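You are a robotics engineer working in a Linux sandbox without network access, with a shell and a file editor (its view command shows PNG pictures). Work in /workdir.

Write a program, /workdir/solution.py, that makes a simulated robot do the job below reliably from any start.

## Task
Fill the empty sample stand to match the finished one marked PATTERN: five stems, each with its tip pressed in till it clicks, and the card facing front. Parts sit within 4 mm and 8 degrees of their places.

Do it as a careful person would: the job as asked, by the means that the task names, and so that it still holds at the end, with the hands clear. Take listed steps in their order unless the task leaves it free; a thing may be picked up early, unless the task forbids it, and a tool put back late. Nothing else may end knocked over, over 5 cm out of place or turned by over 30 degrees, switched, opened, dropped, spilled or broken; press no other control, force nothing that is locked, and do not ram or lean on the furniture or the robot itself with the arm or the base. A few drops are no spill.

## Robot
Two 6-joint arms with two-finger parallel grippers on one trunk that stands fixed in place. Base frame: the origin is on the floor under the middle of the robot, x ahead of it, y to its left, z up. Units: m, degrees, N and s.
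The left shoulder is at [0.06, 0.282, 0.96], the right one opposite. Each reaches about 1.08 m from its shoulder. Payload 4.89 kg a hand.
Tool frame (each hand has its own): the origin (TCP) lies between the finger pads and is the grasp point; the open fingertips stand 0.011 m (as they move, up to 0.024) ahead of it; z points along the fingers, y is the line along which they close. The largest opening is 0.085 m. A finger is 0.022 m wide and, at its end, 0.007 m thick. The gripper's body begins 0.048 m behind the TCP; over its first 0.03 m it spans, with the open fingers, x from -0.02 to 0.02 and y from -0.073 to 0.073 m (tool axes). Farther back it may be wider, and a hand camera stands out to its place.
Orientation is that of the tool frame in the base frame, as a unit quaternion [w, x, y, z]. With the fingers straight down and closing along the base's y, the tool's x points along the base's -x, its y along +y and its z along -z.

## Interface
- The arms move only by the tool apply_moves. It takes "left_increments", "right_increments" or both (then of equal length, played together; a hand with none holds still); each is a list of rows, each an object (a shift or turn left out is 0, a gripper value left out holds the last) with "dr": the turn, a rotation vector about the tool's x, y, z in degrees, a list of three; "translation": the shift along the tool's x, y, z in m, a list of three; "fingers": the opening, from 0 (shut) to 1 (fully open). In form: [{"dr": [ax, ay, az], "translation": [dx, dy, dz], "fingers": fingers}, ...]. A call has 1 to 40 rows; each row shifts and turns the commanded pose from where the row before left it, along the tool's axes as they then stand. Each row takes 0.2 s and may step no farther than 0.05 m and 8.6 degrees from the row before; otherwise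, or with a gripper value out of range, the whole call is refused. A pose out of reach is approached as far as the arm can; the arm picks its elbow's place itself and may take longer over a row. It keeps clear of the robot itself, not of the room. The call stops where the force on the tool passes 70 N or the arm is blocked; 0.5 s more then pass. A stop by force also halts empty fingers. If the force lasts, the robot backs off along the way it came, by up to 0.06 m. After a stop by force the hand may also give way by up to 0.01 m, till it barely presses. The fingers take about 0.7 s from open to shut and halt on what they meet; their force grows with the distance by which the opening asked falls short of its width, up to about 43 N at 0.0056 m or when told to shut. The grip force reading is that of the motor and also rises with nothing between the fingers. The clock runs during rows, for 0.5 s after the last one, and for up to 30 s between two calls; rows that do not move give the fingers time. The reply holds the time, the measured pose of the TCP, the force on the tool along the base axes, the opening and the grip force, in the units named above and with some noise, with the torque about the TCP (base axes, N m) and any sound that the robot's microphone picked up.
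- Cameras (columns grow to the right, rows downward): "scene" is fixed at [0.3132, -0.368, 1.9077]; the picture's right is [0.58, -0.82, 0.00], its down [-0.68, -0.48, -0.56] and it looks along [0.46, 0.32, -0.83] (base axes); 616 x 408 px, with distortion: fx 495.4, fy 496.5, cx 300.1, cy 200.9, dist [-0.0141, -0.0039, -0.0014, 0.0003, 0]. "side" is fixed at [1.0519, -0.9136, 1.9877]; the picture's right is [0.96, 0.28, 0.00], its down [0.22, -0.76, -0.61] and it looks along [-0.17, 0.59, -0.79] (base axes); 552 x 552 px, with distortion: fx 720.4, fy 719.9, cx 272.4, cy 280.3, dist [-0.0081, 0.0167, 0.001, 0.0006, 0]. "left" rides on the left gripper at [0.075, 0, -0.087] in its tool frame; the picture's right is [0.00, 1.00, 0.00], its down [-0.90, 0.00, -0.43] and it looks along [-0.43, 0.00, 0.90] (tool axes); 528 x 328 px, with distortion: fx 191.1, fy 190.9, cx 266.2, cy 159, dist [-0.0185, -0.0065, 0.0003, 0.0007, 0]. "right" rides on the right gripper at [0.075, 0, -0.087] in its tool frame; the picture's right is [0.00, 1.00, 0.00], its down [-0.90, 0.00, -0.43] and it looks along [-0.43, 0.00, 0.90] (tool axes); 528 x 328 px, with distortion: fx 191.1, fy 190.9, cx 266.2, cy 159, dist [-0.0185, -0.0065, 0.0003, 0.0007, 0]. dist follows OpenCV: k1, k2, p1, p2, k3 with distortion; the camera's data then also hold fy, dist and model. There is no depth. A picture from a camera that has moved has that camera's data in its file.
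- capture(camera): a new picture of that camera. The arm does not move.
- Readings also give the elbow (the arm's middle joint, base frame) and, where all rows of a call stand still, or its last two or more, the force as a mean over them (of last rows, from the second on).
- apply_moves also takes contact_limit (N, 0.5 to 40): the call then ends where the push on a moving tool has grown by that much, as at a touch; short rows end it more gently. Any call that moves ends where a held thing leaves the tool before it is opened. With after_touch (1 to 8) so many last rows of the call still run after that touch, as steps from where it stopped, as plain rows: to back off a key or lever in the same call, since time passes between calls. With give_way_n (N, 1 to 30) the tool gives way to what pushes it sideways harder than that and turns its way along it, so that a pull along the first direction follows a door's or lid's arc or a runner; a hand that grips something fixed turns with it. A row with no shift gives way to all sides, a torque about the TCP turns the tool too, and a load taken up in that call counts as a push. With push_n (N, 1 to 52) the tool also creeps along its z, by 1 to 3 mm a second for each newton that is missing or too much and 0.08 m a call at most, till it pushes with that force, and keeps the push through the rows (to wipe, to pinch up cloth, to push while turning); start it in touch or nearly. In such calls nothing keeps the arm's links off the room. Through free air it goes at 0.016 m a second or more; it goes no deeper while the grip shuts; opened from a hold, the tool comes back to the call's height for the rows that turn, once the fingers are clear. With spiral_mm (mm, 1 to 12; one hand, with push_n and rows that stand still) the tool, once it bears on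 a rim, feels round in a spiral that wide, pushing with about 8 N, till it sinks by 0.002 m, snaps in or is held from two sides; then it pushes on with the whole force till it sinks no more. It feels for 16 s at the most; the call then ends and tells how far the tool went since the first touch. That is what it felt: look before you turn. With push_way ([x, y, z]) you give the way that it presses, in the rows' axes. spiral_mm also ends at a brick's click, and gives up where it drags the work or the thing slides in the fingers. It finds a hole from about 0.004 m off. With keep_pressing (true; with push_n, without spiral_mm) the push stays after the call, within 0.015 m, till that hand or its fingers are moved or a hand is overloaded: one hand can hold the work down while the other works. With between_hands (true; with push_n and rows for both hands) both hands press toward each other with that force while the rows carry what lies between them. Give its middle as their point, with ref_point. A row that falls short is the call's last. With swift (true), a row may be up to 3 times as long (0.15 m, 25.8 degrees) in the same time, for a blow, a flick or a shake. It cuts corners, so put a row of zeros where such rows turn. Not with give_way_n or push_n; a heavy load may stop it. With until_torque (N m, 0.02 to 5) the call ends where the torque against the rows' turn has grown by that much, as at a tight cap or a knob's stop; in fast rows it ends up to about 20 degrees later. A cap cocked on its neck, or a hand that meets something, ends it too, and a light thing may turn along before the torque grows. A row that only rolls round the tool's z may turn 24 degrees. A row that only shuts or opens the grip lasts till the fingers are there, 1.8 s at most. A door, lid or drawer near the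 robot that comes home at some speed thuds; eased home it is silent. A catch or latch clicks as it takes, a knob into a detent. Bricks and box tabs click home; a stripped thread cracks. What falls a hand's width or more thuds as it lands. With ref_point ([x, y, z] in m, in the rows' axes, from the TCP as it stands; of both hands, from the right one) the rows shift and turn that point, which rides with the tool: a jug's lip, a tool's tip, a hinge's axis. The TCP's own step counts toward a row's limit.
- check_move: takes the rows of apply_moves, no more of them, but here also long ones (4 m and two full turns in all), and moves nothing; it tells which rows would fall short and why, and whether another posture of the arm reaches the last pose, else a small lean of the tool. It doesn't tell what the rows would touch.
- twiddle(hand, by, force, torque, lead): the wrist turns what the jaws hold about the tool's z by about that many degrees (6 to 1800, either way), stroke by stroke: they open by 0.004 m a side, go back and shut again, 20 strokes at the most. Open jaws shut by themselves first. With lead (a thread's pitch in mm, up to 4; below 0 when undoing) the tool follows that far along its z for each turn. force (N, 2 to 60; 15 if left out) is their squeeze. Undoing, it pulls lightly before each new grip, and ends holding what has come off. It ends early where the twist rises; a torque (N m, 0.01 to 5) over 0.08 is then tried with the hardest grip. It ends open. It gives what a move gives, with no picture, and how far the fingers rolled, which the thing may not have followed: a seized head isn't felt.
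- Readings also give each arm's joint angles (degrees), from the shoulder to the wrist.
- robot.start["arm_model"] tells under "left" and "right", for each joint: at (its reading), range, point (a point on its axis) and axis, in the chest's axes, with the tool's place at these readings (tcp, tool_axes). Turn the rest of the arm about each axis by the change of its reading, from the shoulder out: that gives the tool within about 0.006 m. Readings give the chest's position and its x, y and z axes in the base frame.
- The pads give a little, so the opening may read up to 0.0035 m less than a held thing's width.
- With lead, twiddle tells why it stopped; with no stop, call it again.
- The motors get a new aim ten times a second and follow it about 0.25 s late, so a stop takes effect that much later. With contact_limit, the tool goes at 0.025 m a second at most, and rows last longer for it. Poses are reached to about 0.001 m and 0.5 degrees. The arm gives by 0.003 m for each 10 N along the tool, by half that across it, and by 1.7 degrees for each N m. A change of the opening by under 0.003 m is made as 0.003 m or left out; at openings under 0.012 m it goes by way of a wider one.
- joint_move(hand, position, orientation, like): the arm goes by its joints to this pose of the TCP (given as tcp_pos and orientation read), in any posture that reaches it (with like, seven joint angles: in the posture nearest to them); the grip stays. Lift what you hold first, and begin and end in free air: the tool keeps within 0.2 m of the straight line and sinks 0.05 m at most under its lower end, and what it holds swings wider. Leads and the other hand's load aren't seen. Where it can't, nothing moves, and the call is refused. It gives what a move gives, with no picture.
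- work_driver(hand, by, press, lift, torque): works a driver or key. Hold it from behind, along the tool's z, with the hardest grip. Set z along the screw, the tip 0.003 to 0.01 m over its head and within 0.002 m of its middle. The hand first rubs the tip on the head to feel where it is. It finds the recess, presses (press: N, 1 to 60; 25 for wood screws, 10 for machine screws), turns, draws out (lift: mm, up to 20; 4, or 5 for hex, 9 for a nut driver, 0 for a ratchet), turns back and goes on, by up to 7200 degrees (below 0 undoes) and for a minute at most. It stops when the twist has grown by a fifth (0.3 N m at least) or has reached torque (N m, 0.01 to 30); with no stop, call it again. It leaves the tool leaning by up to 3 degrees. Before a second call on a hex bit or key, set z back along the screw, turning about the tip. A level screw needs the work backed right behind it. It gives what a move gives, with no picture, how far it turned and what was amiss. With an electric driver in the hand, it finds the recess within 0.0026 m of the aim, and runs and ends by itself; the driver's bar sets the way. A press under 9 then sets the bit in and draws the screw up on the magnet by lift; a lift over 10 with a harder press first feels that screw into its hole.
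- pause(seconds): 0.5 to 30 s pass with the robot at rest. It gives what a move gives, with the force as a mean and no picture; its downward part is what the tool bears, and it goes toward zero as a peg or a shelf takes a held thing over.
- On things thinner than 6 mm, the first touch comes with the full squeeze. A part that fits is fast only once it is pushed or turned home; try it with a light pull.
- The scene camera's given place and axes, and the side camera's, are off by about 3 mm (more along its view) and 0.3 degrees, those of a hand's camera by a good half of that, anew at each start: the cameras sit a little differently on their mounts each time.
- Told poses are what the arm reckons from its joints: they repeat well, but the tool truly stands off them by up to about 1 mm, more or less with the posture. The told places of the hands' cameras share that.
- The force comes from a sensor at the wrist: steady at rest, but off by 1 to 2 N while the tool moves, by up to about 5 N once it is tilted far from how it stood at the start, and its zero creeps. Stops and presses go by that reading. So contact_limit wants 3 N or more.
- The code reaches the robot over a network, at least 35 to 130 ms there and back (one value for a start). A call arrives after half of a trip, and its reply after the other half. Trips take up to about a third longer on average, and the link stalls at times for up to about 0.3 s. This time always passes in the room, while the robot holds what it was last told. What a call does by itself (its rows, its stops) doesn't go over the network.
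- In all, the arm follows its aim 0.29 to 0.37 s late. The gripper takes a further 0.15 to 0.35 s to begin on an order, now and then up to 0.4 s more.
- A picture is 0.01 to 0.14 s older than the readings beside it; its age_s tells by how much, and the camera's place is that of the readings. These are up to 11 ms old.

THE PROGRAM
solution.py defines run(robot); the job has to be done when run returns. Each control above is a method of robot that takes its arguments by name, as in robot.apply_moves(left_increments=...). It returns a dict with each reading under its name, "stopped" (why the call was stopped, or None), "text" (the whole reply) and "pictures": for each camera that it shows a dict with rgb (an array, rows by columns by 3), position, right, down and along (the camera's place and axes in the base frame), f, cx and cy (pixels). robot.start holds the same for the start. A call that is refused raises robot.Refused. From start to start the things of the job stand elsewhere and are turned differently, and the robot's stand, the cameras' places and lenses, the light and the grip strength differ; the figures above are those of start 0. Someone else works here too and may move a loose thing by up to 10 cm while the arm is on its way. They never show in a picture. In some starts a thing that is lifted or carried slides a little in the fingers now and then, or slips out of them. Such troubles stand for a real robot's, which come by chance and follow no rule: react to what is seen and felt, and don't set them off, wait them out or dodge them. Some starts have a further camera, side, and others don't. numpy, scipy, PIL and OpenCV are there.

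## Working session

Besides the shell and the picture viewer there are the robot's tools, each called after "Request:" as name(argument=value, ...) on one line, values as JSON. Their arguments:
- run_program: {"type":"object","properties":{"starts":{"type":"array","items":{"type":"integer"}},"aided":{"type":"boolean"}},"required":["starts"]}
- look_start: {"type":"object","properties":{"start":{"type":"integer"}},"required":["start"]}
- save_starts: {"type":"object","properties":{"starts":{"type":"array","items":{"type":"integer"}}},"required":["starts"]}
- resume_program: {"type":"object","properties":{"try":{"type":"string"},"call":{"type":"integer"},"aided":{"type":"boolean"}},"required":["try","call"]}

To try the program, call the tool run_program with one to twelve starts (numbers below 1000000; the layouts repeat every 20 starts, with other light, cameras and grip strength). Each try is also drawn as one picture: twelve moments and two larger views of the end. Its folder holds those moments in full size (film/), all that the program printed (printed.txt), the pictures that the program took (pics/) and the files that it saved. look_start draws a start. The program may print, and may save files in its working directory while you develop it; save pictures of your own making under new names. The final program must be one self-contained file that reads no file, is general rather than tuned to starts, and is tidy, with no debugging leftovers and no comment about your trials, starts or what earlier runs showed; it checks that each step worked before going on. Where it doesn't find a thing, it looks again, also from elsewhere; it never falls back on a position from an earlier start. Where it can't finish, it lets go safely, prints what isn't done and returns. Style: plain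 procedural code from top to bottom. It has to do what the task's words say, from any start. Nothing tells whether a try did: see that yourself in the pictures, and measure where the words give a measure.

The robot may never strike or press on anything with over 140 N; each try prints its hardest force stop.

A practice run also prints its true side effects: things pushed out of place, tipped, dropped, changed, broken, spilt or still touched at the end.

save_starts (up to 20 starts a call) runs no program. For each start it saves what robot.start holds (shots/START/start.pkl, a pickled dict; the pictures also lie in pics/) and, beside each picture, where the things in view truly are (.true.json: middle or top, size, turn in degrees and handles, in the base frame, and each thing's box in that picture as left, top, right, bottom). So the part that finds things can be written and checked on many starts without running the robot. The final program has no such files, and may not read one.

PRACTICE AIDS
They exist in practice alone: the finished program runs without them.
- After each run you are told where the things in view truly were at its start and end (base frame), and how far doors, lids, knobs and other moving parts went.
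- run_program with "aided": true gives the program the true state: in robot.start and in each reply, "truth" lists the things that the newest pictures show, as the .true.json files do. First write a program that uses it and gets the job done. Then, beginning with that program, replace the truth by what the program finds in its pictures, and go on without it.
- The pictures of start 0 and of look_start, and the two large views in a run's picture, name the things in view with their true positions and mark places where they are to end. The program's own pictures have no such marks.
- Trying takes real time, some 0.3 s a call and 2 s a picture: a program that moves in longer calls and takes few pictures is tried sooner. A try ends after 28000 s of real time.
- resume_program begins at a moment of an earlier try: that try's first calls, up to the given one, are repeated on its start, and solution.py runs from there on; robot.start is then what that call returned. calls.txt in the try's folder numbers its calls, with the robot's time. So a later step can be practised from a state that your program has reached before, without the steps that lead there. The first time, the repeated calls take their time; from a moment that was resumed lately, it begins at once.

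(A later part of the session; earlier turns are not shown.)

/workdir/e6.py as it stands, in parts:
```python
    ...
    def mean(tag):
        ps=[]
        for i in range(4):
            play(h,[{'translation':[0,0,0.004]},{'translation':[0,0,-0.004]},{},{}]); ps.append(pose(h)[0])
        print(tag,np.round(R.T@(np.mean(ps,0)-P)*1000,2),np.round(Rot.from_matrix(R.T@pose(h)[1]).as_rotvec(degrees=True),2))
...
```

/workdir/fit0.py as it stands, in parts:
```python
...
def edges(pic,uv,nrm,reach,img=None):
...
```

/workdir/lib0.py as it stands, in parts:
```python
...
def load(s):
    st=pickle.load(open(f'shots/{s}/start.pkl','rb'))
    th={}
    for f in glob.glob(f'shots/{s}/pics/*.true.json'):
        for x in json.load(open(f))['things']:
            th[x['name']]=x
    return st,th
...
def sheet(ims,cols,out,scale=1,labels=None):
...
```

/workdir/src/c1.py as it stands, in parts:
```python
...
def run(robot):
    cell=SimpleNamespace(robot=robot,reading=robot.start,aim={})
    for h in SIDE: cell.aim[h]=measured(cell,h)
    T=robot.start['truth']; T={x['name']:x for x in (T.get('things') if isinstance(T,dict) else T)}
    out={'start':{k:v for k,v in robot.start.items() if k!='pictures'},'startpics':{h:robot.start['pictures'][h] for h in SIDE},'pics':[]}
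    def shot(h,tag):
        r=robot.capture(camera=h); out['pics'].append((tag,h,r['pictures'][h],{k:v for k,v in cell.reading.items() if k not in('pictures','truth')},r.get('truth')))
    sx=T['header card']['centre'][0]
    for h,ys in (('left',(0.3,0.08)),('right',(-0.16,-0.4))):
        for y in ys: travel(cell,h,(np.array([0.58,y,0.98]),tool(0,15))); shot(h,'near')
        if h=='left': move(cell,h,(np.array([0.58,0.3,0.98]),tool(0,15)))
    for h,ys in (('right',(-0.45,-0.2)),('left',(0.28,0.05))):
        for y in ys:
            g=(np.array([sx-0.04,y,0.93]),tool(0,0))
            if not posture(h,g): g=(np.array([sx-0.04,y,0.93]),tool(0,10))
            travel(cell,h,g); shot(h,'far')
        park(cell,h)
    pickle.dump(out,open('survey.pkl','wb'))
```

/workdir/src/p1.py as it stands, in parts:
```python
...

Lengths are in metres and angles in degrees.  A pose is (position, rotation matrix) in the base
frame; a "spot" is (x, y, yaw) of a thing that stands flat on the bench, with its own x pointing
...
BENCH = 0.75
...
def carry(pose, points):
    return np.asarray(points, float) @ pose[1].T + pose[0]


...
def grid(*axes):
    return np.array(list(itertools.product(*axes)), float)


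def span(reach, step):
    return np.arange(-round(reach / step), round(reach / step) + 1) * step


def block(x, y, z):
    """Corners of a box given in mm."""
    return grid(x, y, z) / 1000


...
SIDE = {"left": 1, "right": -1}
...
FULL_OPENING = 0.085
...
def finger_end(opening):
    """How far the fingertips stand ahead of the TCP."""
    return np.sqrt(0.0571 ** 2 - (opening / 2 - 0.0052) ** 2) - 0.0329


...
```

Request:
run_program(starts=[100,101,102,103,104,105,106,107,108,109], aided=true)

```text
start 100: the program ran to its end; ended at 38 s after 19 calls; force stops 0; side effects: none; picture: runs/014_start100/film.png
truly, at the start (base frame, m): empty sample stand middle [0.857, -0.108, 0.765], turned -82.0 degrees; header card middle [0.906, -0.38, 0.808], turned -90.0 degrees; pink sample stem middle [0.748, 0.11, 0.784], turned -94.0 degrees; white sample stem middle [0.758, 0.248, 0.784], turned -94.0 degrees; blue sample stem middle [0.744, 0.064, 0.784], turned -94.0 degrees; gold sample stem middle [0.755, 0.202, 0.784], turned -94.0 degrees; green sample stem middle [0.751, 0.156, 0.784], turned -94.0 degrees; mascara brush middle [0.938, -0.151, 0.754], turned 152.0 degrees; silicone tip middle [0.759, -0.403, 0.756], turned -20.0 degrees; large flocked tip middle [0.828, -0.464, 0.775], turned 117.0 degrees; steel ball tip middle [0.831, -0.38, 0.771], turned -90.0 degrees; lip brush middle [0.769, -0.099, 0.754], turned -172.0 degrees; tip board middle [0.866, -0.38, 0.765], turned -90.0 degrees; stem board middle [0.751, 0.156, 0.756], turned -94.0 degrees; flocked tip middle [0.754, 0.507, 0.757], turned -71.0 degrees; flocked tip middle [0.764, 0.529, 0.757], turned -67.0 degrees
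truly, at the end (base frame, m): empty sample stand middle [0.857, -0.108, 0.765], turned -82.0 degrees; header card middle [0.906, -0.38, 0.808], turned -90.0 degrees; pink sample stem middle [0.748, 0.11, 0.784], turned -94.0 degrees; white sample stem middle [0.758, 0.248, 0.784], turned -94.0 degrees; blue sample stem middle [0.744, 0.064, 0.784], turned -94.0 degrees; gold sample stem middle [0.755, 0.202, 0.784], turned -94.0 degrees; green sample stem middle [0.751, 0.156, 0.784], turned -94.0 degrees; mascara brush middle [0.938, -0.151, 0.754], turned 152.0 degrees; silicone tip middle [0.759, -0.403, 0.756], turned -20.0 degrees; large flocked tip middle [0.828, -0.464, 0.775], turned 117.0 degrees; steel ball tip middle [0.831, -0.38, 0.771], turned -90.0 degrees; lip brush middle [0.769, -0.099, 0.754], turned -172.0 degrees; flocked tip middle [0.754, 0.507, 0.757], turned -71.0 degrees; flocked tip middle [0.781, 0.523, 0.757], turned -70.0 degrees; flocked tip middle [0.787, 0.503, 0.757], turned -111.0 degrees; tip tray middle [0.795, 0.519, 0.757], turned 0.0 degrees
truly, parts that move: right press trigger slides from 0 (shut) to 3 (open) mm: -0 at the start, -0 to -0 on the way, -0 at the end; staking pin slides from 0 (shut) to 6 (open) mm: -0 at the start, -0 to -0 on the way, -0 at the end

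start 101: the program ran to its end; ended at 37 s after 19 calls; force stops 0; side effects: none; picture: runs/014_start101/film.png
truly, at the start (base frame, m): empty sample stand middle [0.9, -0.026, 0.765], turned -91.0 degrees; header card middle [0.907, -0.28, 0.808], turned -91.0 degrees; pink sample stem middle [0.76, 0.177, 0.784], turned -83.0 degrees; white sample stem middle [0.742, 0.315, 0.784], turned -83.0 degrees; blue sample stem middle [0.765, 0.131, 0.784], turned -83.0 degrees; gold sample stem middle [0.748, 0.269, 0.784], turned -83.0 degrees; green sample stem middle [0.754, 0.223, 0.784], turned -83.0 degrees; mascara brush middle [0.945, -0.347, 0.754], turned -42.0 degrees; silicone tip middle [0.835, -0.456, 0.756], turned -117.0 degrees; large flocked tip middle [0.832, -0.321, 0.774], turned -91.0 degrees; steel ball tip middle [0.832, -0.279, 0.771], turned -91.0 degrees; lip brush middle [0.813, -0.127, 0.754], turned -156.0 degrees; stem board middle [0.754, 0.223, 0.756], turned -83.0 degrees; pattern stand middle [0.893, 0.244, 0.803], turned -92.0 degrees
truly, at the end (base frame, m): empty sample stand middle [0.9, -0.026, 0.765], turned -91.0 degrees; header card middle [0.907, -0.28, 0.808], turned -91.0 degrees; pink sample stem middle [0.76, 0.177, 0.784], turned -83.0 degrees; white sample stem middle [0.742, 0.315, 0.784], turned -83.0 degrees; blue sample stem middle [0.765, 0.131, 0.784], turned -83.0 degrees; gold sample stem middle [0.748, 0.269, 0.784], turned -83.0 degrees; green sample stem middle [0.754, 0.223, 0.784], turned -83.0 degrees; mascara brush middle [0.945, -0.347, 0.754], turned -42.0 degrees; silicone tip middle [0.835, -0.456, 0.756], turned -117.0 degrees; large flocked tip middle [0.832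, -0.321, 0.774], turned -91.0 degrees; steel ball tip middle [0.832, -0.279, 0.771], turned -91.0 degrees; lip brush middle [0.813, -0.127, 0.754], turned -156.0 degrees; tip tray middle [0.795, 0.619, 0.757], turned 0.0 degrees
truly, parts that move: staking pin slides from 0 (shut) to 6 (open) mm: -0 at the start, -0 to -0 on the way, -0 at the end; right press trigger slides from 0 (shut) to 3 (open) mm: -0 at the start, -0 to -0 on the way, -0 at the end

start 102: the program ran to its end; ended at 32 s after 19 calls; force stops 0; side effects: none; picture: runs/014_start102/film.png
truly, at the start (base frame, m): empty sample stand middle [0.699, -0.033, 0.765], turned -85.0 degrees; header card middle [0.706, -0.28, 0.808], turned -90.0 degrees; pink sample stem middle [0.553, 0.172, 0.784], turned -88.0 degrees; white sample stem middle [0.548, 0.311, 0.784], turned -88.0 degrees; blue sample stem middle [0.554, 0.126, 0.784], turned -88.0 degrees; gold sample stem middle [0.549, 0.264, 0.784], turned -88.0 degrees; green sample stem middle [0.551, 0.218, 0.784], turned -88.0 degrees; mascara brush middle [0.517, -0.076, 0.754], turned -149.0 degrees; silicone tip middle [0.631, -0.364, 0.773], turned -90.0 degrees; large flocked tip middle [0.631, -0.322, 0.774], turned -90.0 degrees; steel ball tip middle [0.631, -0.28, 0.771], turned -90.0 degrees; lip brush middle [0.686, -0.463, 0.754], turned -78.0 degrees; tip board middle [0.666, -0.28, 0.765], turned -90.0 degrees; stem board middle [0.551, 0.218, 0.756], turned -88.0 degrees; pattern stand middle [0.69, 0.247, 0.803], turned -90.0 degrees; finished wand middle [0.847, -0.231, 0.763], turned 88.0 degrees
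truly, at the end (base frame, m): empty sample stand middle [0.699, -0.033, 0.765], turned -85.0 degrees; header card middle [0.706, -0.28, 0.808], turned -90.0 degrees; pink sample stem middle [0.553, 0.172, 0.784], turned -88.0 degrees; white sample stem middle [0.548, 0.311, 0.784], turned -88.0 degrees; blue sample stem middle [0.554, 0.126, 0.784], turned -88.0 degrees; gold sample stem middle [0.549, 0.264, 0.784], turned -88.0 degrees; green sample stem middle [0.551, 0.218, 0.784], turned -88.0 degrees; mascara brush middle [0.517, -0.076, 0.754], turned -149.0 degrees; silicone tip middle [0.631, -0.364, 0.773], turned -90.0 degrees; large flocked tip middle [0.631, -0.322, 0.774], turned -90.0 degrees; steel ball tip middle [0.631, -0.28, 0.771], turned -90.0 degrees; lip brush middle [0.686, -0.463, 0.754], turned -78.0 degrees; flocked tip middle [0.554, 0.607, 0.757], turned -71.0 degrees; flocked tip middle [0.573, 0.596, 0.757], turned -97.0 degrees; flocked tip middle [0.564, 0.629, 0.757], turned -67.0 degrees; flocked tip middle [0.587, 0.603, 0.757], turned -111.0 degrees
truly, parts that move: right press trigger slides from 0 (shut) to 3 (open) mm: -0 at the start, -0 to -0 on the way, -0 at the end; staking pin slides from 0 (shut) to 6 (open) mm: -0 at the start, -0 to -0 on the way, -0 at the end

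start 103: the program ran to its end; ended at 35 s after 19 calls; force stops 0; side effects: none; picture: runs/014_start103/film.png
truly, at the start (base frame, m): empty sample stand middle [0.78, 0.044, 0.765], turned -89.0 degrees; header card middle [0.803, -0.208, 0.808], turned -86.0 degrees; pink sample stem middle [0.675, 0.247, 0.784], turned -93.0 degrees; white sample stem middle [0.682, 0.385, 0.784], turned -93.0 degrees; blue sample stem middle [0.672, 0.201, 0.784], turned -93.0 degrees; gold sample stem middle [0.679, 0.339, 0.784], turned -93.0 degrees; green sample stem middle [0.677, 0.293, 0.784], turned -93.0 degrees; mascara brush middle [0.673, -0.395, 0.754], turned -170.0 degrees; silicone tip middle [0.598, -0.371, 0.756], turned -123.0 degrees; large flocked tip middle [0.732, -0.255, 0.774], turned -86.0 degrees; steel ball tip middle [0.729, -0.213, 0.771], turned -86.0 degrees; lip brush middle [0.688, 0.146, 0.754], turned -85.0 degrees; tip board middle [0.764, -0.211, 0.765], turned -86.0 degrees; stem board middle [0.677, 0.293, 0.756], turned -93.0 degrees; pattern stand middle [0.795, 0.33, 0.803], turned -98.0 degrees
truly, at the end (base frame, m): empty sample stand middle [0.78, 0.044, 0.765], turned -89.0 degrees; header card middle [0.803, -0.208, 0.808], turned -86.0 degrees; pink sample stem middle [0.675, 0.247, 0.784], turned -93.0 degrees; white sample stem middle [0.682, 0.385, 0.784], turned -93.0 degrees; blue sample stem middle [0.672, 0.201, 0.784], turned -93.0 degrees; gold sample stem middle [0.679, 0.339, 0.784], turned -93.0 degrees; green sample stem middle [0.677, 0.293, 0.784], turned -93.0 degrees; mascara brush middle [0.673, -0.395, 0.754], turned -170.0 degrees; silicone tip middle [0.598, -0.371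, 0.756], turned -123.0 degrees; large flocked tip middle [0.732, -0.255, 0.774], turned -86.0 degrees; steel ball tip middle [0.729, -0.213, 0.771], turned -86.0 degrees; lip brush middle [0.688, 0.146, 0.754], turned -85.0 degrees; tip tray middle [0.695, 0.669, 0.757], turned 0.0 degrees; stem board middle [0.677, 0.293, 0.756], turned -93.0 degrees; mobile phone middle [0.7, 0.75, 0.754], turned -87.0 degrees
truly, parts that move: right press trigger slides from 0 (shut) to 3 (open) mm: -0 at the start, -0 to -0 on the way, -0 at the end; staking pin slides from 0 (shut) to 6 (open) mm: -0 at the start, -0 to -0 on the way, -0 at the end

start 104: the program ran to its end; ended at 36 s after 19 calls; force stops 0; side effects: none; picture: runs/014_start104/film.png
truly, at the start (base frame, m): empty sample stand middle [0.876, 0.028, 0.765], turned -93.0 degrees; header card middle [0.906, -0.23, 0.808], turned -90.0 degrees; pink sample stem middle [0.771, 0.25, 0.784], turned -91.0 degrees; white sample stem middle [0.774, 0.389, 0.784], turned -91.0 degrees; blue sample stem middle [0.77, 0.204, 0.784], turned -91.0 degrees; gold sample stem middle [0.773, 0.343, 0.784], turned -91.0 degrees; green sample stem middle [0.772, 0.297, 0.784], turned -91.0 degrees; mascara brush middle [0.931, -0.12, 0.754], turned -178.0 degrees; silicone tip middle [0.836, -0.441, 0.756], turned -50.0 degrees; large flocked tip middle [0.831, -0.272, 0.774], turned -90.0 degrees; steel ball tip middle [0.831, -0.23, 0.771], turned -90.0 degrees; lip brush middle [0.723, -0.122, 0.754], turned -159.0 degrees; stem board middle [0.772, 0.297, 0.756], turned -91.0 degrees; tip board middle [0.866, -0.23, 0.765], turned -90.0 degrees
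truly, at the end (base frame, m): empty sample stand middle [0.876, 0.028, 0.765], turned -93.0 degrees; header card middle [0.906, -0.23, 0.808], turned -90.0 degrees; pink sample stem middle [0.771, 0.25, 0.784], turned -91.0 degrees; white sample stem middle [0.774, 0.389, 0.784], turned -91.0 degrees; blue sample stem middle [0.77, 0.204, 0.784], turned -91.0 degrees; gold sample stem middle [0.773, 0.343, 0.784], turned -91.0 degrees; green sample stem middle [0.772, 0.297, 0.784], turned -91.0 degrees; mascara brush middle [0.931, -0.12, 0.754], turned -178.0 degrees; silicone tip middle [0.836, -0.441, 0.756], turned -50.0 degrees; large flocked tip middle [0.831, -0.272, 0.774], turned -90.0 degrees; steel ball tip middle [0.831, -0.23, 0.771], turned -90.0 degrees; lip brush middle [0.723, -0.122, 0.754], turned -159.0 degrees; flocked tip middle [0.754, 0.657, 0.757], turned -71.0 degrees; flocked tip middle [0.764, 0.679, 0.757], turned -67.0 degrees
truly, parts that move: staking pin slides from 0 (shut) to 6 (open) mm: -0 at the start, -0 to -0 on the way, -0 at the end; right press trigger slides from 0 (shut) to 3 (open) mm: -0 at the start, -0 to -0 on the way, -0 at the end

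start 105: the program ran to its end; ended at 37 s after 19 calls; force stops 0; side effects: none; picture: runs/014_start105/film.png
truly, at the start (base frame, m): empty sample stand middle [0.866, -0.124, 0.765], turned -86.0 degrees; header card middle [0.906, -0.38, 0.808], turned -90.0 degrees; pink sample stem middle [0.764, 0.067, 0.784], turned -76.0 degrees; white sample stem middle [0.73, 0.201, 0.784], turned -76.0 degrees; blue sample stem middle [0.775, 0.022, 0.784], turned -76.0 degrees; gold sample stem middle [0.741, 0.157, 0.784], turned -76.0 degrees; green sample stem middle [0.752, 0.112, 0.784], turned -76.0 degrees; mascara brush middle [0.922, -0.56, 0.754], turned -98.0 degrees; silicone tip middle [0.714, -0.433, 0.756], turned 129.0 degrees; large flocked tip middle [0.831, -0.422, 0.774], turned -90.0 degrees; steel ball tip middle [0.831, -0.38, 0.771], turned -90.0 degrees; lip brush middle [0.722, -0.32, 0.754], turned 119.0 degrees; stem board middle [0.752, 0.112, 0.756], turned -76.0 degrees; tip board middle [0.866, -0.38, 0.765], turned -90.0 degrees; pattern stand middle [0.897, 0.175, 0.803], turned -98.0 degrees
truly, at the end (base frame, m): empty sample stand middle [0.866, -0.124, 0.765], turned -86.0 degrees; header card middle [0.906, -0.38, 0.808], turned -90.0 degrees; pink sample stem middle [0.764, 0.067, 0.784], turned -76.0 degrees; white sample stem middle [0.73, 0.201, 0.784], turned -76.0 degrees; blue sample stem middle [0.775, 0.022, 0.784], turned -76.0 degrees; gold sample stem middle [0.741, 0.157, 0.784], turned -76.0 degrees; green sample stem middle [0.752, 0.112, 0.784], turned -76.0 degrees; mascara brush middle [0.922, -0.56, 0.754], turned -98.0 degrees; silicone tip middle [0.714, -0.433, 0.756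], turned 129.0 degrees; large flocked tip middle [0.831, -0.422, 0.774], turned -90.0 degrees; steel ball tip middle [0.831, -0.38, 0.771], turned -90.0 degrees; lip brush middle [0.722, -0.32, 0.754], turned 119.0 degrees; flocked tip middle [0.754, 0.507, 0.757], turned -71.0 degrees; flocked tip middle [0.781, 0.523, 0.757], turned -70.0 degrees; flocked tip middle [0.787, 0.503, 0.757], turned -111.0 degrees; tip tray middle [0.795, 0.519, 0.757], turned 0.0 degrees
truly, parts that move: right press trigger slides from 0 (shut) to 3 (open) mm: -0 at the start, -0 to -0 on the way, -0 at the end; staking pin slides from 0 (shut) to 6 (open) mm: -0 at the start, -0 to -0 on the way, -0 at the end

start 106: the program ran to its end; ended at 36 s after 19 calls; force stops 0; side effects: none; picture: runs/014_start106/film.png
truly, at the start (base frame, m): empty sample stand middle [0.862, 0.038, 0.765], turned -97.0 degrees; header card middle [0.906, -0.23, 0.808], turned -90.0 degrees; pink sample stem middle [0.781, 0.249, 0.784], turned -90.0 degrees; white sample stem middle [0.781, 0.387, 0.784], turned -90.0 degrees; blue sample stem middle [0.781, 0.202, 0.784], turned -90.0 degrees; gold sample stem middle [0.781, 0.341, 0.784], turned -90.0 degrees; green sample stem middle [0.781, 0.295, 0.784], turned -90.0 degrees; mascara brush middle [0.749, -0.29, 0.754], turned -149.0 degrees; silicone tip middle [0.831, -0.314, 0.773], turned -90.0 degrees; large flocked tip middle [0.831, -0.272, 0.774], turned -90.0 degrees; steel ball tip middle [0.831, -0.23, 0.771], turned -90.0 degrees; lip brush middle [0.749, -0.139, 0.754], turned 114.0 degrees; tip board middle [0.866, -0.23, 0.765], turned -90.0 degrees; stem board middle [0.781, 0.295, 0.756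], turned -90.0 degrees
truly, at the end (base frame, m): empty sample stand middle [0.862, 0.038, 0.765], turned -97.0 degrees; header card middle [0.906, -0.23, 0.808], turned -90.0 degrees; pink sample stem middle [0.781, 0.249, 0.784], turned -90.0 degrees; white sample stem middle [0.781, 0.387, 0.784], turned -90.0 degrees; blue sample stem middle [0.781, 0.202, 0.784], turned -90.0 degrees; gold sample stem middle [0.781, 0.341, 0.784], turned -90.0 degrees; green sample stem middle [0.781, 0.295, 0.784], turned -90.0 degrees; mascara brush middle [0.749, -0.29, 0.754], turned -149.0 degrees; silicone tip middle [0.831, -0.314, 0.773], turned -90.0 degrees; large flocked tip middle [0.831, -0.272, 0.774], turned -90.0 degrees; steel ball tip middle [0.831, -0.23, 0.771], turned -90.0 degrees; lip brush middle [0.749, -0.139, 0.754], turned 114.0 degrees; flocked tip middle [0.754, 0.657, 0.757], turned -71.0 degrees; flocked tip middle [0.764, 0.679, 0.757], turned -67.0 degrees; flocked tip middle [0.787, 0.653, 0.757], turned -111.0 degrees; flocked tip middle [0.781, 0.673, 0.757], turned -70.0 degrees
truly, parts that move: staking pin slides from 0 (shut) to 6 (open) mm: -0 at the start, -0 to -0 on the way, -0 at the end; right press trigger slides from 0 (shut) to 3 (open) mm: -0 at the start, -0 to -0 on the way, -0 at the end

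start 107: the program ran to its end; ended at 32 s after 19 calls; force stops 0; side effects: none; picture: runs/014_start107/film.png
truly, at the start (base frame, m): empty sample stand middle [0.662, 0.104, 0.765], turned -90.0 degrees; header card middle [0.706, -0.18, 0.808], turned -90.0 degrees; pink sample stem middle [0.565, 0.296, 0.784], turned -90.0 degrees; white sample stem middle [0.565, 0.435, 0.784], turned -90.0 degrees; blue sample stem middle [0.565, 0.25, 0.784], turned -90.0 degrees; gold sample stem middle [0.565, 0.389, 0.784], turned -90.0 degrees; green sample stem middle [0.565, 0.342, 0.784], turned -90.0 degrees; mascara brush middle [0.607, -0.06, 0.754], turned 154.0 degrees; silicone tip middle [0.706, -0.372, 0.756], turned -125.0 degrees; large flocked tip middle [0.631, -0.222, 0.774], turned -90.0 degrees; steel ball tip middle [0.631, -0.18, 0.771], turned -90.0 degrees; lip brush middle [0.571, -0.291, 0.754], turned -88.0 degrees; stem board middle [0.565, 0.342, 0.756], turned -90.0 degrees; pattern stand middle [0.688, 0.367, 0.803], turned -81.0 degrees; flocked tip middle [0.554, 0.707, 0.757], turned -71.0 degrees; flocked tip middle [0.581, 0.723, 0.757], turned -70.0 degrees
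truly, at the end (base frame, m): empty sample stand middle [0.662, 0.104, 0.765], turned -90.0 degrees; header card middle [0.706, -0.18, 0.808], turned -90.0 degrees; pink sample stem middle [0.565, 0.296, 0.784], turned -90.0 degrees; white sample stem middle [0.565, 0.435, 0.784], turned -90.0 degrees; blue sample stem middle [0.565, 0.25, 0.784], turned -90.0 degrees; gold sample stem middle [0.565, 0.389, 0.784], turned -90.0 degrees; green sample stem middle [0.565, 0.342, 0.784], turned -90.0 degrees; mascara brush middle [0.607, -0.06, 0.754], turned 154.0 degrees; silicone tip middle [0.706, -0.372, 0.756], turned -125.0 degrees; large flocked tip middle [0.631, -0.222, 0.774], turned -90.0 degrees; steel ball tip middle [0.631, -0.18, 0.771], turned -90.0 degrees; lip brush middle [0.571, -0.291, 0.754], turned -88.0 degrees; stem board middle [0.565, 0.342, 0.756], turned -90.0 degrees; tip tray middle [0.595, 0.719, 0.757], turned 0.0 degrees; pattern stand middle [0.688, 0.367, 0.803], turned -81.0 degrees; mobile phone middle [0.6, 0.8, 0.754], turned -87.0 degrees
truly, parts that move: right press trigger slides from 0 (shut) to 3 (open) mm: -0 at the start, -0 to -0 on the way, -0 at the end; staking pin slides from 0 (shut) to 6 (open) mm: -0 at the start, -0 to -0 on the way, -0 at the end

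start 108: the program ran to its end; ended at 35 s after 19 calls; force stops 0; side effects: none; picture: runs/014_start108/film.png
truly, at the start (base frame, m): empty sample stand middle [0.855, 0.007, 0.765], turned -85.0 degrees; header card middle [0.854, -0.232, 0.808], turned -89.0 degrees; pink sample stem middle [0.717, 0.243, 0.784], turned -91.0 degrees; white sample stem middle [0.718, 0.381, 0.784], turned -91.0 degrees; blue sample stem middle [0.716, 0.197, 0.784], turned -91.0 degrees; gold sample stem middle [0.717, 0.335, 0.784], turned -91.0 degrees; green sample stem middle [0.717, 0.289, 0.784], turned -91.0 degrees; mascara brush middle [0.743, -0.296, 0.754], turned -157.0 degrees; silicone tip middle [0.781, -0.318, 0.773], turned -89.0 degrees; large flocked tip middle [0.78, -0.276, 0.774], turned -89.0 degrees; steel ball tip middle [0.779, -0.234, 0.771], turned -89.0 degrees; lip brush middle [0.89, -0.178, 0.754], turned -118.0 degrees; stem board middle [0.717, 0.289, 0.756], turned -91.0 degrees; pattern stand middle [0.838, 0.284, 0.803], turned -99.0 degrees; tip board middle [0.814, -0.233, 0.765], turned -89.0 degrees; right press trigger middle [0.948, 0.123, 0.785], slid to -0.0 (shut 0.0, open 0.003)
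truly, at the end (base frame, m): empty sample stand middle [0.855, 0.007, 0.765], turned -85.0 degrees; header card middle [0.854, -0.232, 0.808], turned -89.0 degrees; pink sample stem middle [0.717, 0.243, 0.784], turned -91.0 degrees; white sample stem middle [0.718, 0.381, 0.784], turned -91.0 degrees; blue sample stem middle [0.716, 0.197, 0.784], turned -91.0 degrees; gold sample stem middle [0.717, 0.335, 0.784], turned -91.0 degrees; green sample stem middle [0.717, 0.289, 0.784], turned -91.0 degrees; mascara brush middle [0.743, -0.296, 0.754], turned -157.0 degrees; silicone tip middle [0.781, -0.318, 0.773], turned -89.0 degrees; large flocked tip middle [0.78, -0.276, 0.774], turned -89.0 degrees; steel ball tip middle [0.779, -0.234, 0.771], turned -89.0 degrees; lip brush middle [0.89, -0.178, 0.754], turned -118.0 degrees; flocked tip middle [0.737, 0.653, 0.757], turned -111.0 degrees; stem board middle [0.717, 0.289, 0.756], turned -91.0 degrees; tip tray middle [0.745, 0.669, 0.757], turned 0.0 degrees
truly, parts that move: right press trigger slides from 0 (shut) to 3 (open) mm: -0 at the start, -0 to -0 on the way, -0 at the end; staking pin slides from 0 (shut) to 6 (open) mm: -0 at the start, -0 to -0 on the way, -0 at the end

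start 109: the program ran to its end; ended at 35 s after 19 calls; force stops 0; side effects: none; picture: runs/014_start109/film.png
truly, at the start (base frame, m): empty sample stand middle [0.763, -0.012, 0.765], turned -83.0 degrees; header card middle [0.806, -0.28, 0.808], turned -90.0 degrees; pink sample stem middle [0.666, 0.195, 0.784], turned -79.0 degrees; white sample stem middle [0.639, 0.331, 0.784], turned -79.0 degrees; blue sample stem middle [0.675, 0.149, 0.784], turned -79.0 degrees; gold sample stem middle [0.648, 0.285, 0.784], turned -79.0 degrees; green sample stem middle [0.657, 0.24, 0.784], turned -79.0 degrees; mascara brush middle [0.655, 0.011, 0.754], turned 132.0 degrees; silicone tip middle [0.694, -0.44, 0.756], turned 35.0 degrees; large flocked tip middle [0.668, -0.385, 0.755], turned -144.0 degrees; steel ball tip middle [0.731, -0.28, 0.771], turned -90.0 degrees; lip brush middle [0.653, -0.317, 0.754], turned -146.0 degrees; tip board middle [0.766, -0.28, 0.765], turned -90.0 degrees; stem board middle [0.657, 0.24, 0.756], turned -79.0 degrees; finished wand middle [0.947, -0.231, 0.763], turned 88.0 degrees; finished wand middle [0.947, -0.264, 0.763], turned 92.0 degrees
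truly, at the end (base frame, m): empty sample stand middle [0.763, -0.012, 0.765], turned -83.0 degrees; header card middle [0.806, -0.28, 0.808], turned -90.0 degrees; pink sample stem middle [0.666, 0.195, 0.784], turned -79.0 degrees; white sample stem middle [0.639, 0.331, 0.784], turned -79.0 degrees; blue sample stem middle [0.675, 0.149, 0.784], turned -79.0 degrees; gold sample stem middle [0.648, 0.285, 0.784], turned -79.0 degrees; green sample stem middle [0.657, 0.24, 0.784], turned -79.0 degrees; mascara brush middle [0.655, 0.011, 0.754], turned 132.0 degrees; silicone tip middle [0.694, -0.44, 0.756], turned 35.0 degrees; large flocked tip middle [0.668, -0.385, 0.755], turned -144.0 degrees; steel ball tip middle [0.731, -0.28, 0.771], turned -90.0 degrees; lip brush middle [0.653, -0.317, 0.754], turned -146.0 degrees; tip tray middle [0.695, 0.619, 0.757], turned 0.0 degrees; mobile phone middle [0.7, 0.7, 0.754], turned -87.0 degrees; stem board middle [0.657, 0.24, 0.756], turned -79.0 degrees
truly, parts that move: staking pin slides from 0 (shut) to 6 (open) mm: -0 at the start, -0 to -0 on the way, -0 at the end; right press trigger slides from 0 (shut) to 3 (open) mm: -0 at the start, -0 to -0 on the way, -0 at the end
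```

```bash
cd /workdir && cat > dv.py <<'EOF'
import pickle,numpy as np,cv2,glob
from lib0 import sheet
import lib0
def sv(s):
    d=pickle.load(open(glob.glob(f'runs/*_start{s}/survey.pkl')[-1],'rb')); return d
def tru(s):
    st,th=lib0.load(s%20); 
    for f in glob.glob(f'runs/*_start{100+s%20}/survey.pkl'):
        d=pickle.load(open(f,'rb'))
        for t in [d['start']['truth']]+[p[4] for p in d['pics']]:
            for x in (t.get('things') if isinstance(t,dict) else t) or []: th.setdefault(x['name'],x)
    return th
EOF
python3 - <<'EOF'
from dv import *
d=sv(100)
sheet([p[2]['rgb'][::-1,::-1] for p in d['pics']],3,'v/a.png',1,[p[0]+p[1] for p in d['pics']])
ims=[]
for s in range(100,110):
    d=sv(s); ims.append(d['pics'][4 if s!=100 else 5][2]['rgb'][::-1,::-1][60:,60:-60])
sheet(ims,4,'v/b.png',1)
EOF
```

```text
(no output)
```

View /workdir/v/a.png

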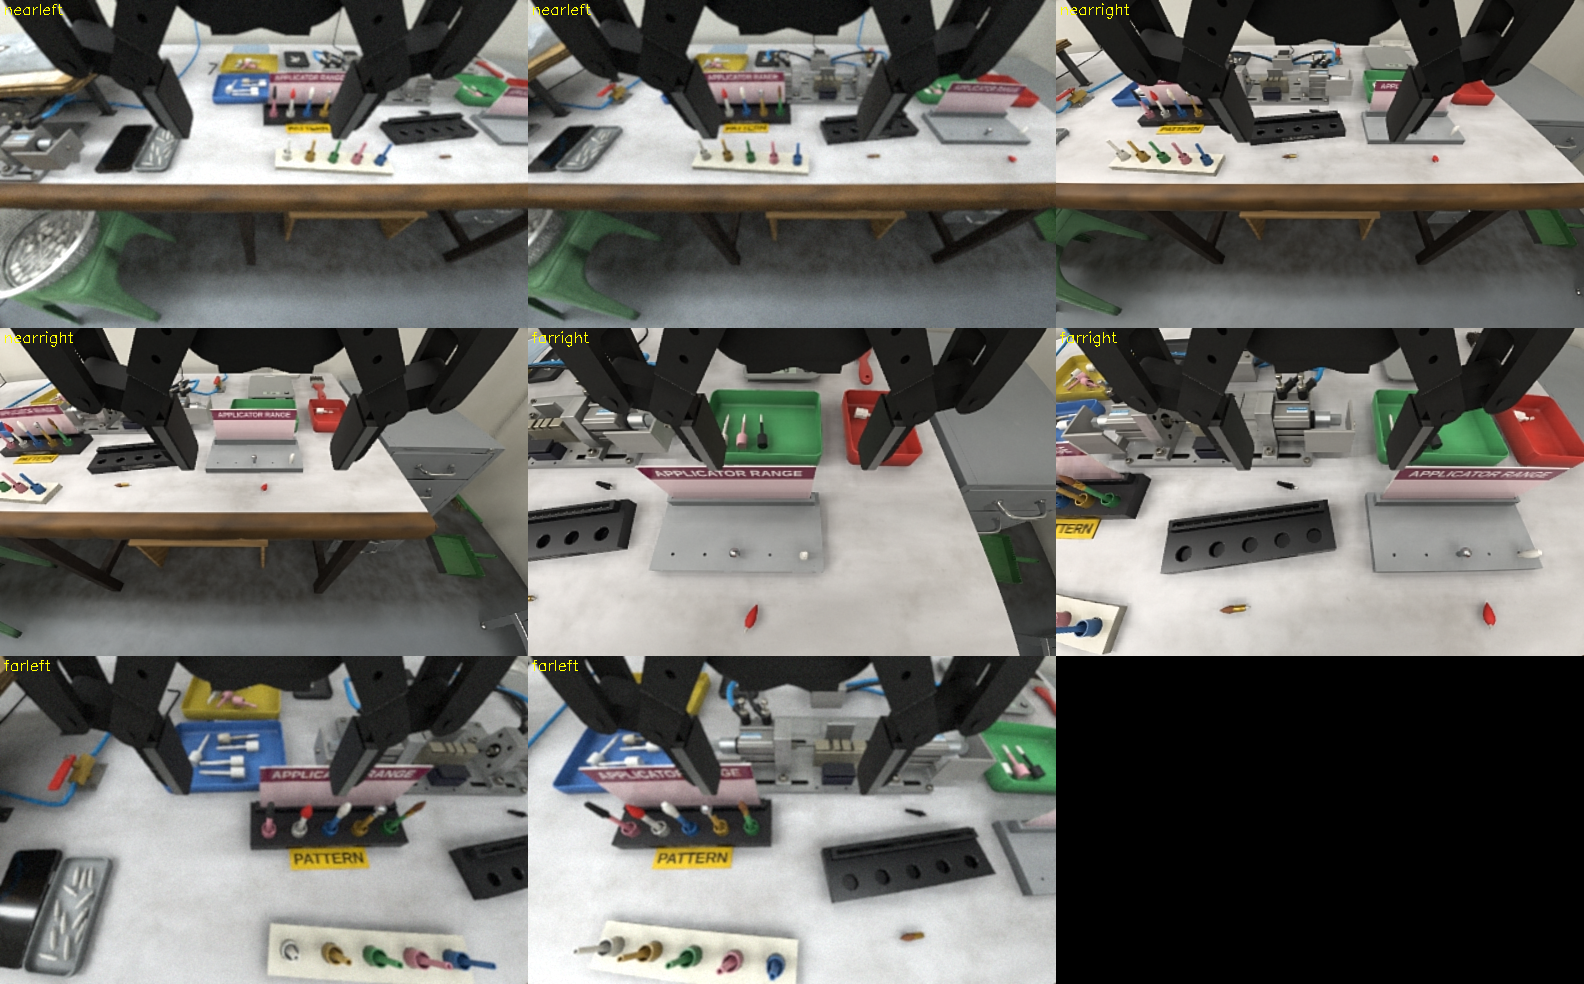

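View /workdir/v/b.png

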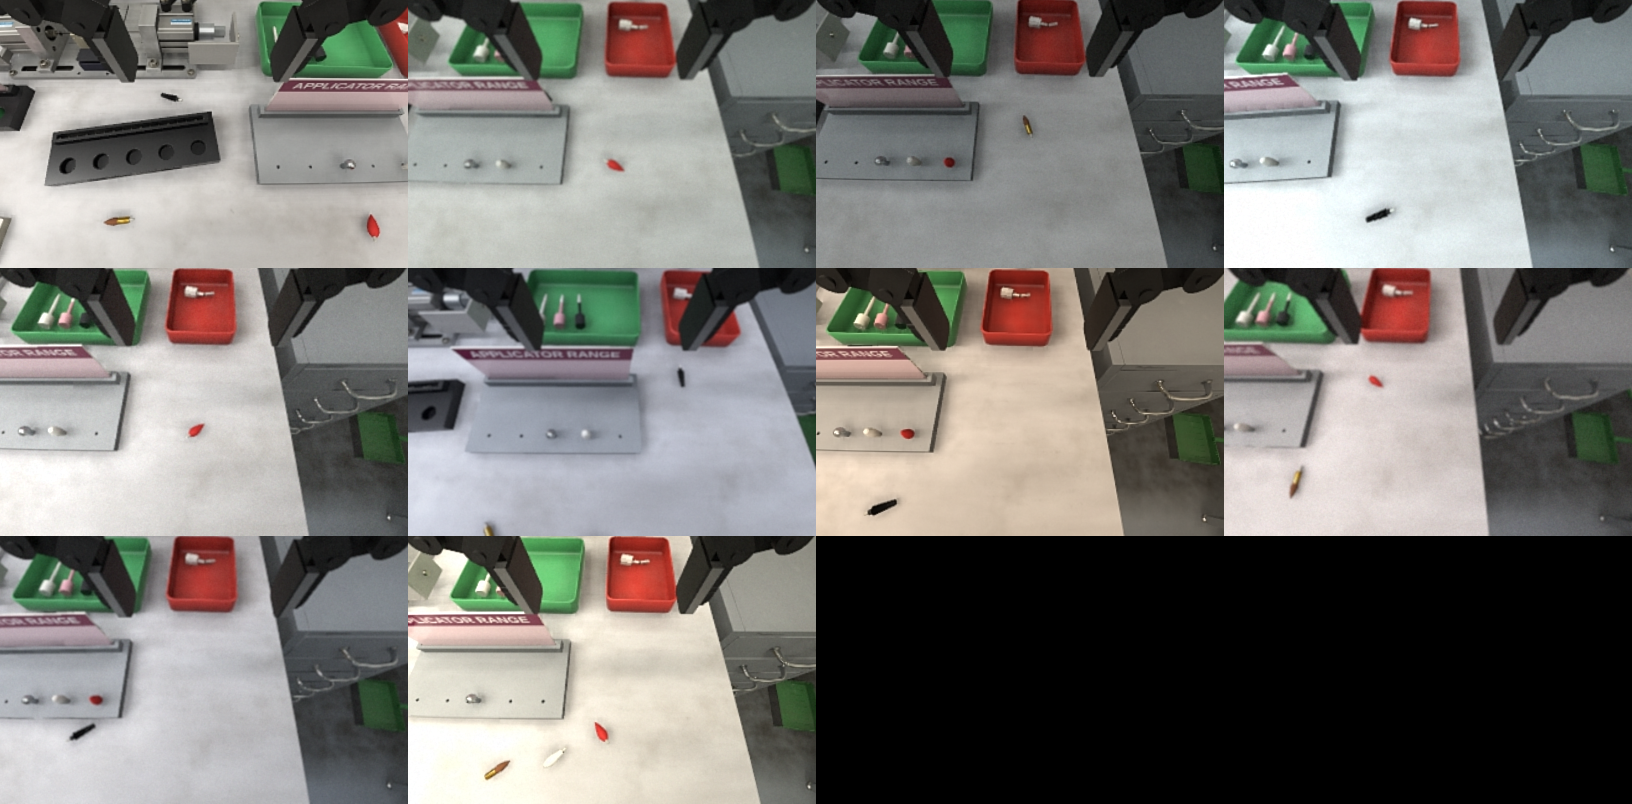

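```bash
cd /workdir/src && cat > p2.py <<'EOF'
# ---------------------------------------------------------------- pictures

def picture(cell, hand, raw):
    """A hand camera's picture together with the pose and opening of its hand."""
    place, mount = cell.mounts[hand]
    axes = np.array([raw["right"], raw["down"], raw["along"]], float)
    facing = axes.T @ mount
    position = np.array(raw["position"], float) - facing @ place
    pic = SimpleNamespace(hand=hand, raw=raw, axes=axes, pose=(position, facing),
                          opening=opening(cell, hand))
    develop(cell, pic)
    return pic


def develop(cell, pic):
    """Apply the camera's calibration: its true place, and colours relative to the bench's."""
    pic.eye = carry(pic.pose, cell.mounts[pic.hand][0] + cell.lens_shift[pic.hand])
    pic.image = pic.raw["rgb"].astype(np.float32) / cell.white[pic.hand]
    pic.screens = finger_bodies(pic.pose, pic.opening)


def take(cell, hand):
    return picture(cell, hand, cell.robot.capture(camera=hand)["pictures"][hand])


def pads(end, width, half=11, thick=8):
    return [block((-half, half), (s * width * 500, s * (width * 500 + thick)),
                  (end * 1000 - 37.5, end * 1000)) for s in (-1, 1)]


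def finger_bodies(pose, width):
    """Convex bodies that cover the two fingers."""
    end, half = finger_end(width) * 1000, width * 500
    bodies = pads(end / 1000, width, 10.3)
    for s in (-1, 1):
        bodies.append(block((-11, 10), (s * (half + 7), s * (half + 15)), (end - 50, end - 12)))
        bodies.append(np.vstack([block((-17, 17), (s * (half + 4), s * (half + 23)), [end - 30]),
                                 block((-19, 19), (s * 3, s * 80), [-62])]))
    bodies.append(block((-20, 20), (-45, 45), (-62, -46)))
    return [carry(pose, body) for body in bodies]


def flatten(pic, points):
    seen = (points - pic.eye) @ pic.axes.T
    return seen[..., :2] / np.maximum(seen[..., 2:], 1e-3)


def project(pic, points):
    x, y = np.moveaxis(np.clip(flatten(pic, points), -2.5, 2.5), -1, 0)
    k1, k2, p1, p2, k3 = pic.raw["dist"]
    r2 = x * x + y * y
    gain = 1 + np.minimum(r2, 3) * (k1 + np.minimum(r2, 3) * (k2 + np.minimum(r2, 3) * k3))
    return np.stack([pic.raw["f"] * (x * gain + 2 * p1 * x * y + p2 * (r2 + 2 * x * x)) + pic.raw["cx"],
                     pic.raw["fy"] * (y * gain + p1 * (r2 + 2 * y * y) + 2 * p2 * x * y) + pic.raw["cy"]],
                    -1)


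def sample(image, pixels):
    """Bilinear look-up; zero outside the picture."""
    flat = np.asarray(pixels, np.float32).reshape(-1, 2)
    padded = np.pad(flat, ((0, -len(flat) % 1024 + 1024), (0, 0))).reshape(-1, 1024, 2)
    values = cv2.remap(image, padded[..., 0], padded[..., 1], cv2.INTER_LINEAR)
    return values.reshape(-1, *image.shape[2:])[:len(flat)].reshape(pixels.shape[:-1] + image.shape[2:])


def open_view(pic, bodies=(), margin=2):
    """Mask of the pixels that neither the fingers nor the given bodies cover."""
    mask = np.ones(pic.image.shape[:2], np.uint8)
    for body in [*pic.screens, *bodies]:
        if ((body - pic.eye) @ pic.axes[2]).min() > 0.005:
            cv2.fillConvexPoly(mask, cv2.convexHull(np.round(project(pic, body)).astype(np.int32)), 0)
    size = np.ones((2 * margin + 1,) * 2, np.uint8)
    return cv2.erode(mask, size, borderValue=0).astype(np.float32)


def likeness(colours, wanted, shade=0.35, tint=0.12):
    """1 where the colours are the wanted one, falling to 0; shading counts less than hue."""
    def split(c):
        level = np.mean(c, -1, keepdims=True)
        return np.log(level[..., 0] + 0.12), (c - level) / (level + 0.15)

    (level, hue), (level0, hue0) = split(colours), split(np.array(wanted))
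    slack = tint + 0.3 * np.linalg.norm(hue0)
    return np.exp(-0.5 * ((level - level0) ** 2 / shade ** 2 + ((hue - hue0) ** 2).sum(-1) / slack ** 2))


# ---------------------------------------------------------------- fitting models to edges

def outline(pic, bodies, overlaps=False):
    """Points along the silhouettes of convex bodies, as weights on the bodies' stacked corners.

    Returns the two corner indices and the fraction for each point, and its normal in the picture.
    Points that another body covers are left out unless overlaps is set."""
    corners = np.vstack(bodies)
    flat = flatten(pic, corners) * pic.raw["f"]
    firsts = np.cumsum([0] + [len(body) for body in bodies])
    hulls = [a + cv2.convexHull(flat[a:b].astype(np.float32), returnPoints=False)[:, 0]
             for a, b in zip(firsts, firsts[1:])]
    found = []
    for hull in hulls:
        after = np.roll(hull, -1)
        run = np.r_[0, np.cumsum(np.linalg.norm(flat[after] - flat[hull], axis=1))]
        count = int(np.clip(run[-1] / 1.5, 8, 300))
        along = (np.arange(count) + 0.5) * run[-1] / count
        i = np.clip(np.searchsorted(run, along) - 1, 0, len(hull) - 1)
        a, b, part = hull[i], after[i], (along - run[i]) / (run[i + 1] - run[i] + 1e-12)
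        at = flat[a] + (flat[b] - flat[a]) * part[:, None]
        keep = np.ones(count, bool)
        for other in [] if overlaps else hulls:
            if other is not hull:
                edge = flat[np.roll(other, -1)] - flat[other]
                out = edge[:, ::-1] * [1, -1] / (np.linalg.norm(edge, axis=1, keepdims=True) + 1e-12)
                keep &= ((at[:, None] - flat[other]) * out).sum(-1).max(1) > 0.7
        found.append((a[keep], b[keep], part[keep]))
    a, b, part = (np.concatenate(column) for column in zip(*found))
    edge = flat[b] - flat[a]
    return a, b, part[:, None], edge[:, ::-1] * [1, -1] / (np.linalg.norm(edge, axis=1)[:, None] + 1e-12)


def edge_offsets(pic, pixels, normals, reach):
    """Distance in pixels along each normal to the strongest near edge, and its strength."""
    steps = np.arange(-reach - 1, reach + 1.01, 0.5)
    line = pixels[:, None] + steps[:, None] * normals[:, None]
    tangent = (normals[:, ::-1] * [1, -1])[:, None]
    profile = sum(sample(pic.image, line + k * tangent) for k in (-0.8, 0, 0.8)) / 3
    slope = np.linalg.norm(profile[:, 2:] - profile[:, :-2], axis=-1)
    peak = (slope[:, 1:-1] >= slope[:, 2:]) & (slope[:, 1:-1] >= slope[:, :-2])
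    best = np.argmax(peak * slope[:, 1:-1] * np.exp(-0.85 * (steps[2:-2] / reach) ** 2), 1)
    rows = np.arange(len(slope))
    before, at, after = (slope[rows, best + k] for k in range(3))
    finer = 0.25 * np.clip((before - after) / np.minimum(before - 2 * at + after, -1e-6), -1, 1)
    return steps[2:-2][best] + finer, at * peak[rows, best]


def fit(pics, model, guess, spread, reaches=(3, 2, 1.5, 1.5), contrast=0.1, overlaps=False):
    """Adjust the numbers of model(numbers, pic) -> bodies till the outlines lie on edges.

    Returns the numbers and the share of the visible outline that has an edge under it."""
    guess, spread = np.array(guess, float), np.array(spread, float)
    numbers, masks = guess, [open_view(pic, margin=1) for pic in pics]
    for reach in reaches:
        slopes, offsets, weights = [], [], []
        for pic, mask in zip(pics, masks):
            a, b, part, normals = outline(pic, model(numbers, pic), overlaps)
            pixels = []
            for trial in [numbers, *(numbers + np.diag(spread) / 100)]:
                corners = np.vstack(model(trial, pic))
                pixels.append(project(pic, corners[a] * (1 - part) + corners[b] * part))
            seen = sample(mask, pixels[0]) > 0.99
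            offset, strength = edge_offsets(pic, pixels[0], normals, reach)
            slopes.append(100 * ((np.array(pixels[1:]) - pixels[0]) * normals).sum(-1).T[seen])
            offsets.append(offset[seen])
            weights.append(np.minimum(strength[seen] / contrast, 1) ** 2)
        slopes, offsets, weights = np.vstack(slopes), np.concatenate(offsets), np.concatenate(weights)
        if len(offsets) < 8:
            return guess, 0.0
        step = np.zeros(len(guess))
        for scale in (reach, reach / 2, reach / 3, max(reach / 4, 0.4)):
            trust = weights / (1 + ((offsets - slopes @ step) / scale) ** 2) ** 2
            step = np.linalg.solve(slopes.T @ (slopes * trust[:, None]) + np.eye(len(guess)) / 2,
                                   slopes.T @ (trust * offsets) + (guess - numbers) / spread / 2)
        numbers = numbers + step * spread
    return numbers, float(np.mean(weights * (abs(offsets - slopes @ step) < 0.7)))


def edge_scores(pics, bodies, shifts, contrast=0.1, overlaps=False):
    """For each shift of the bodies, how well their outlines meet edges (0 to 1)."""
    total, count = np.zeros(len(shifts)), np.zeros(len(shifts))
    corners = np.vstack(bodies)
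    for pic in pics:
        a, b, part, normals = outline(pic, bodies, overlaps)
        pixels = project(pic, corners[a] * (1 - part) + corners[b] * part + shifts[:, None])
        smooth = cv2.GaussianBlur(pic.image, (0, 0), 0.7)
        step = sample(smooth, pixels + 0.7 * normals) - sample(smooth, pixels - 0.7 * normals)
        seen = sample(open_view(pic, margin=1), pixels) > 0.99
        total += (np.tanh(np.linalg.norm(step, axis=-1) / (2 * contrast)) * seen).sum(1)
        count += seen.sum(1)
    return total / np.maximum(count, 0.5 * count.max() + 10)


def calibrate(cell, hand, pics):
    """Take the camera's white from the bench, and its true place from the open fingers."""
    strip = grid(np.arange(0.70, 0.77, 0.01), np.arange(-0.45, 0.45, 0.01), [BENCH])
    colours = np.vstack([sample(pic.raw["rgb"], project(pic, strip))[
        sample(open_view(pic), project(pic, strip)) > 0.99] for pic in pics]).astype(np.float32)
    ranked = colours[np.argsort(colours.sum(1))]
    cell.white[hand] = ranked[int(0.6 * len(ranked)):int(0.85 * len(ranked))].mean(0)
    for pic in pics:
        develop(cell, pic)
        pic.screens = pic.screens[2:]
    shape = pads(0.0099, FULL_OPENING, 9.7)
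    steps = span(0.005, 0.001)
    shifts = grid(steps, steps, 2 * steps) @ cell.mounts[hand][1]
    scores = sum(edge_scores([pic], [carry(pic.pose, pad) for pad in shape], -shifts @ pic.pose[1].T, 0.25)
                 for pic in pics)
    cell.lens_shift[hand], _ = fit(pics, lambda n, pic: [carry(pic.pose, pad - n) for pad in shape],
                                   shifts[scores.argmax()], [0.003] * 3, contrast=0.2)
    for pic in pics:
        develop(cell, pic)


EOF
cd .. && cat >> dv.py <<'EOF'
def src(*n): return ''.join(open(f'/workdir/src/{i}.py').read() for i in n)
def mkcell(G,d,cal=True):
    from types import SimpleNamespace
    cell=SimpleNamespace(reading=d['start'],mounts={},lens_shift={h:np.zeros(3) for h in G['SIDE']},white={h:np.float32([200]*3) for h in G['SIDE']})
    for h in G['SIDE']:
        pose=G['measured'](cell,h); raw=d['startpics'][h]
        cell.mounts[h]=G['local'](pose,raw['position']),np.array([raw['right'],raw['down'],raw['along']])@pose[1]
    pics=[]
    for tag,h,raw,r,t in d['pics']:
        cell.reading=r; p=G['picture'](cell,h,raw); p.tag=tag; pics.append(p)
    if cal:
        for h in G['SIDE']: G['calibrate'](cell,h,[p for p in pics if p.hand==h and p.tag=='near'])
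    return cell,pics
EOF
cat > t1.py <<'EOF'
from dv import *
import time
exec(src('p1','p2'))
np.set_printoptions(precision=2,suppress=True,linewidth=200)
ims=[]
for s in range(100,110):
    d=sv(s); t=time.time(); cell,pics=mkcell(globals(),d); a=dict(cell.lens_shift); w=dict(cell.white)
    out=[]
    for h in SIDE:
        cell.lens_shift[h]=np.zeros(3); calibrate(cell,h,[p for p in pics if p.hand==h and p.tag=='far']); out+= [a[h]*1000,(cell.lens_shift[h]-a[h])*1000,w[h].round(),(cell.white[h]/w[h]).mean().round(2)]
    print(s,*out,round(time.time()-t,1))
    if s<106:
        p=pics[4]; ims.append((p.raw['rgb']*(0.5+0.5*open_view(p,margin=0)[...,None])+(1-open_view(p,margin=0)[...,None])*[0,40,0]).astype(np.uint8)[::-1,::-1][:170])
print(cell.mounts)
sheet(ims[:4],2,'v/a.png',1.5)
EOF
python3 t1.py
```

```text
100 [-1.74 -0.18  3.16] [-0.02  0.05 -0.1 ] [241. 242. 239.] 0.94 [-0.58  1.61  0.36] [ 0.05 -0.01 -0.05] [234. 229. 221.] 0.94 0.5
101 [-1.67  0.11 -1.34] [ 0.   -0.01 -0.05] [255. 254. 251.] 0.92 [-0.46  0.36  3.13] [-0.06 -0.05  0.01] [236. 239. 234.] 0.88 0.5
102 [ 1.49  2.51 -2.95] [-0.07  0.04  0.17] [176. 174. 176.] 1.07 [1.   1.21 2.69] [ 0.05 -0.03  0.06] [127. 123. 125.] 0.98 0.4
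103 [-1.1   0.99 -0.19] [ 0.15 -0.    0.16] [218. 224. 225.] 0.95 [-0.89  1.12  1.4 ] [-0.17 -0.02 -0.1 ] [238. 244. 245.] 0.93 0.5
104 [ 1.61  0.99 -3.23] [-0.01  0.01 -0.04] [207. 203. 200.] 0.99 [1.14 0.26 2.59] [-0.04  0.01 -0.1 ] [254. 253. 252.] 1.0 0.4
105 [-0.94 -0.03  0.03] [-0.11 -0.01 -0.04] [232. 244. 254.] 0.88 [-2.71  0.92  3.11] [-0.08  0.04 -0.05] [226. 229. 239.] 0.96 0.4
106 [ 0.46  1.9  -3.49] [-0.03 -0.    0.04] [215. 208. 197.] 0.97 [-1.47  0.05  2.11] [-0.21 -0.01  0.  ] [238. 217. 195.] 1.03 0.5
107 [ 0.35 -0.35 -4.27] [-0.07 -0.04  0.14] [198. 184. 185.] 0.99 [2.76 2.03 2.39] [-0.05 -0.05  0.08] [207. 197. 195.] 1.01 0.5
108 [ 0.46 -0.6   1.78] [ 0.28 -0.03  0.13] [241. 243. 250.] 0.96 [-1.56  0.91  2.47] [-0.03  0.01  0.05] [254. 254. 254.] 0.87 0.4
109 [-0.27  0.22 -0.27] [ 0.05  0.02 -0.05] [200. 198. 193.] 1.05 [ 0.69 -0.53  3.45] [ 0.01 -0.01 -0.16] [252. 249. 239.] 0.95 0.6
{'left': (array([ 0.07,  0.  , -0.09]), array([[-0.  ,  1.  ,  0.  ],
       [-0.9 , -0.  , -0.43],
       [-0.43, -0.  ,  0.9 ]])), 'right': (array([ 0.07,  0.  , -0.09]), array([[ 0.  ,  1.  ,  0.  ],
       [-0.9 ,  0.  , -0.43],
       [-0.43, -0.  ,  0.9 ]]))}
```

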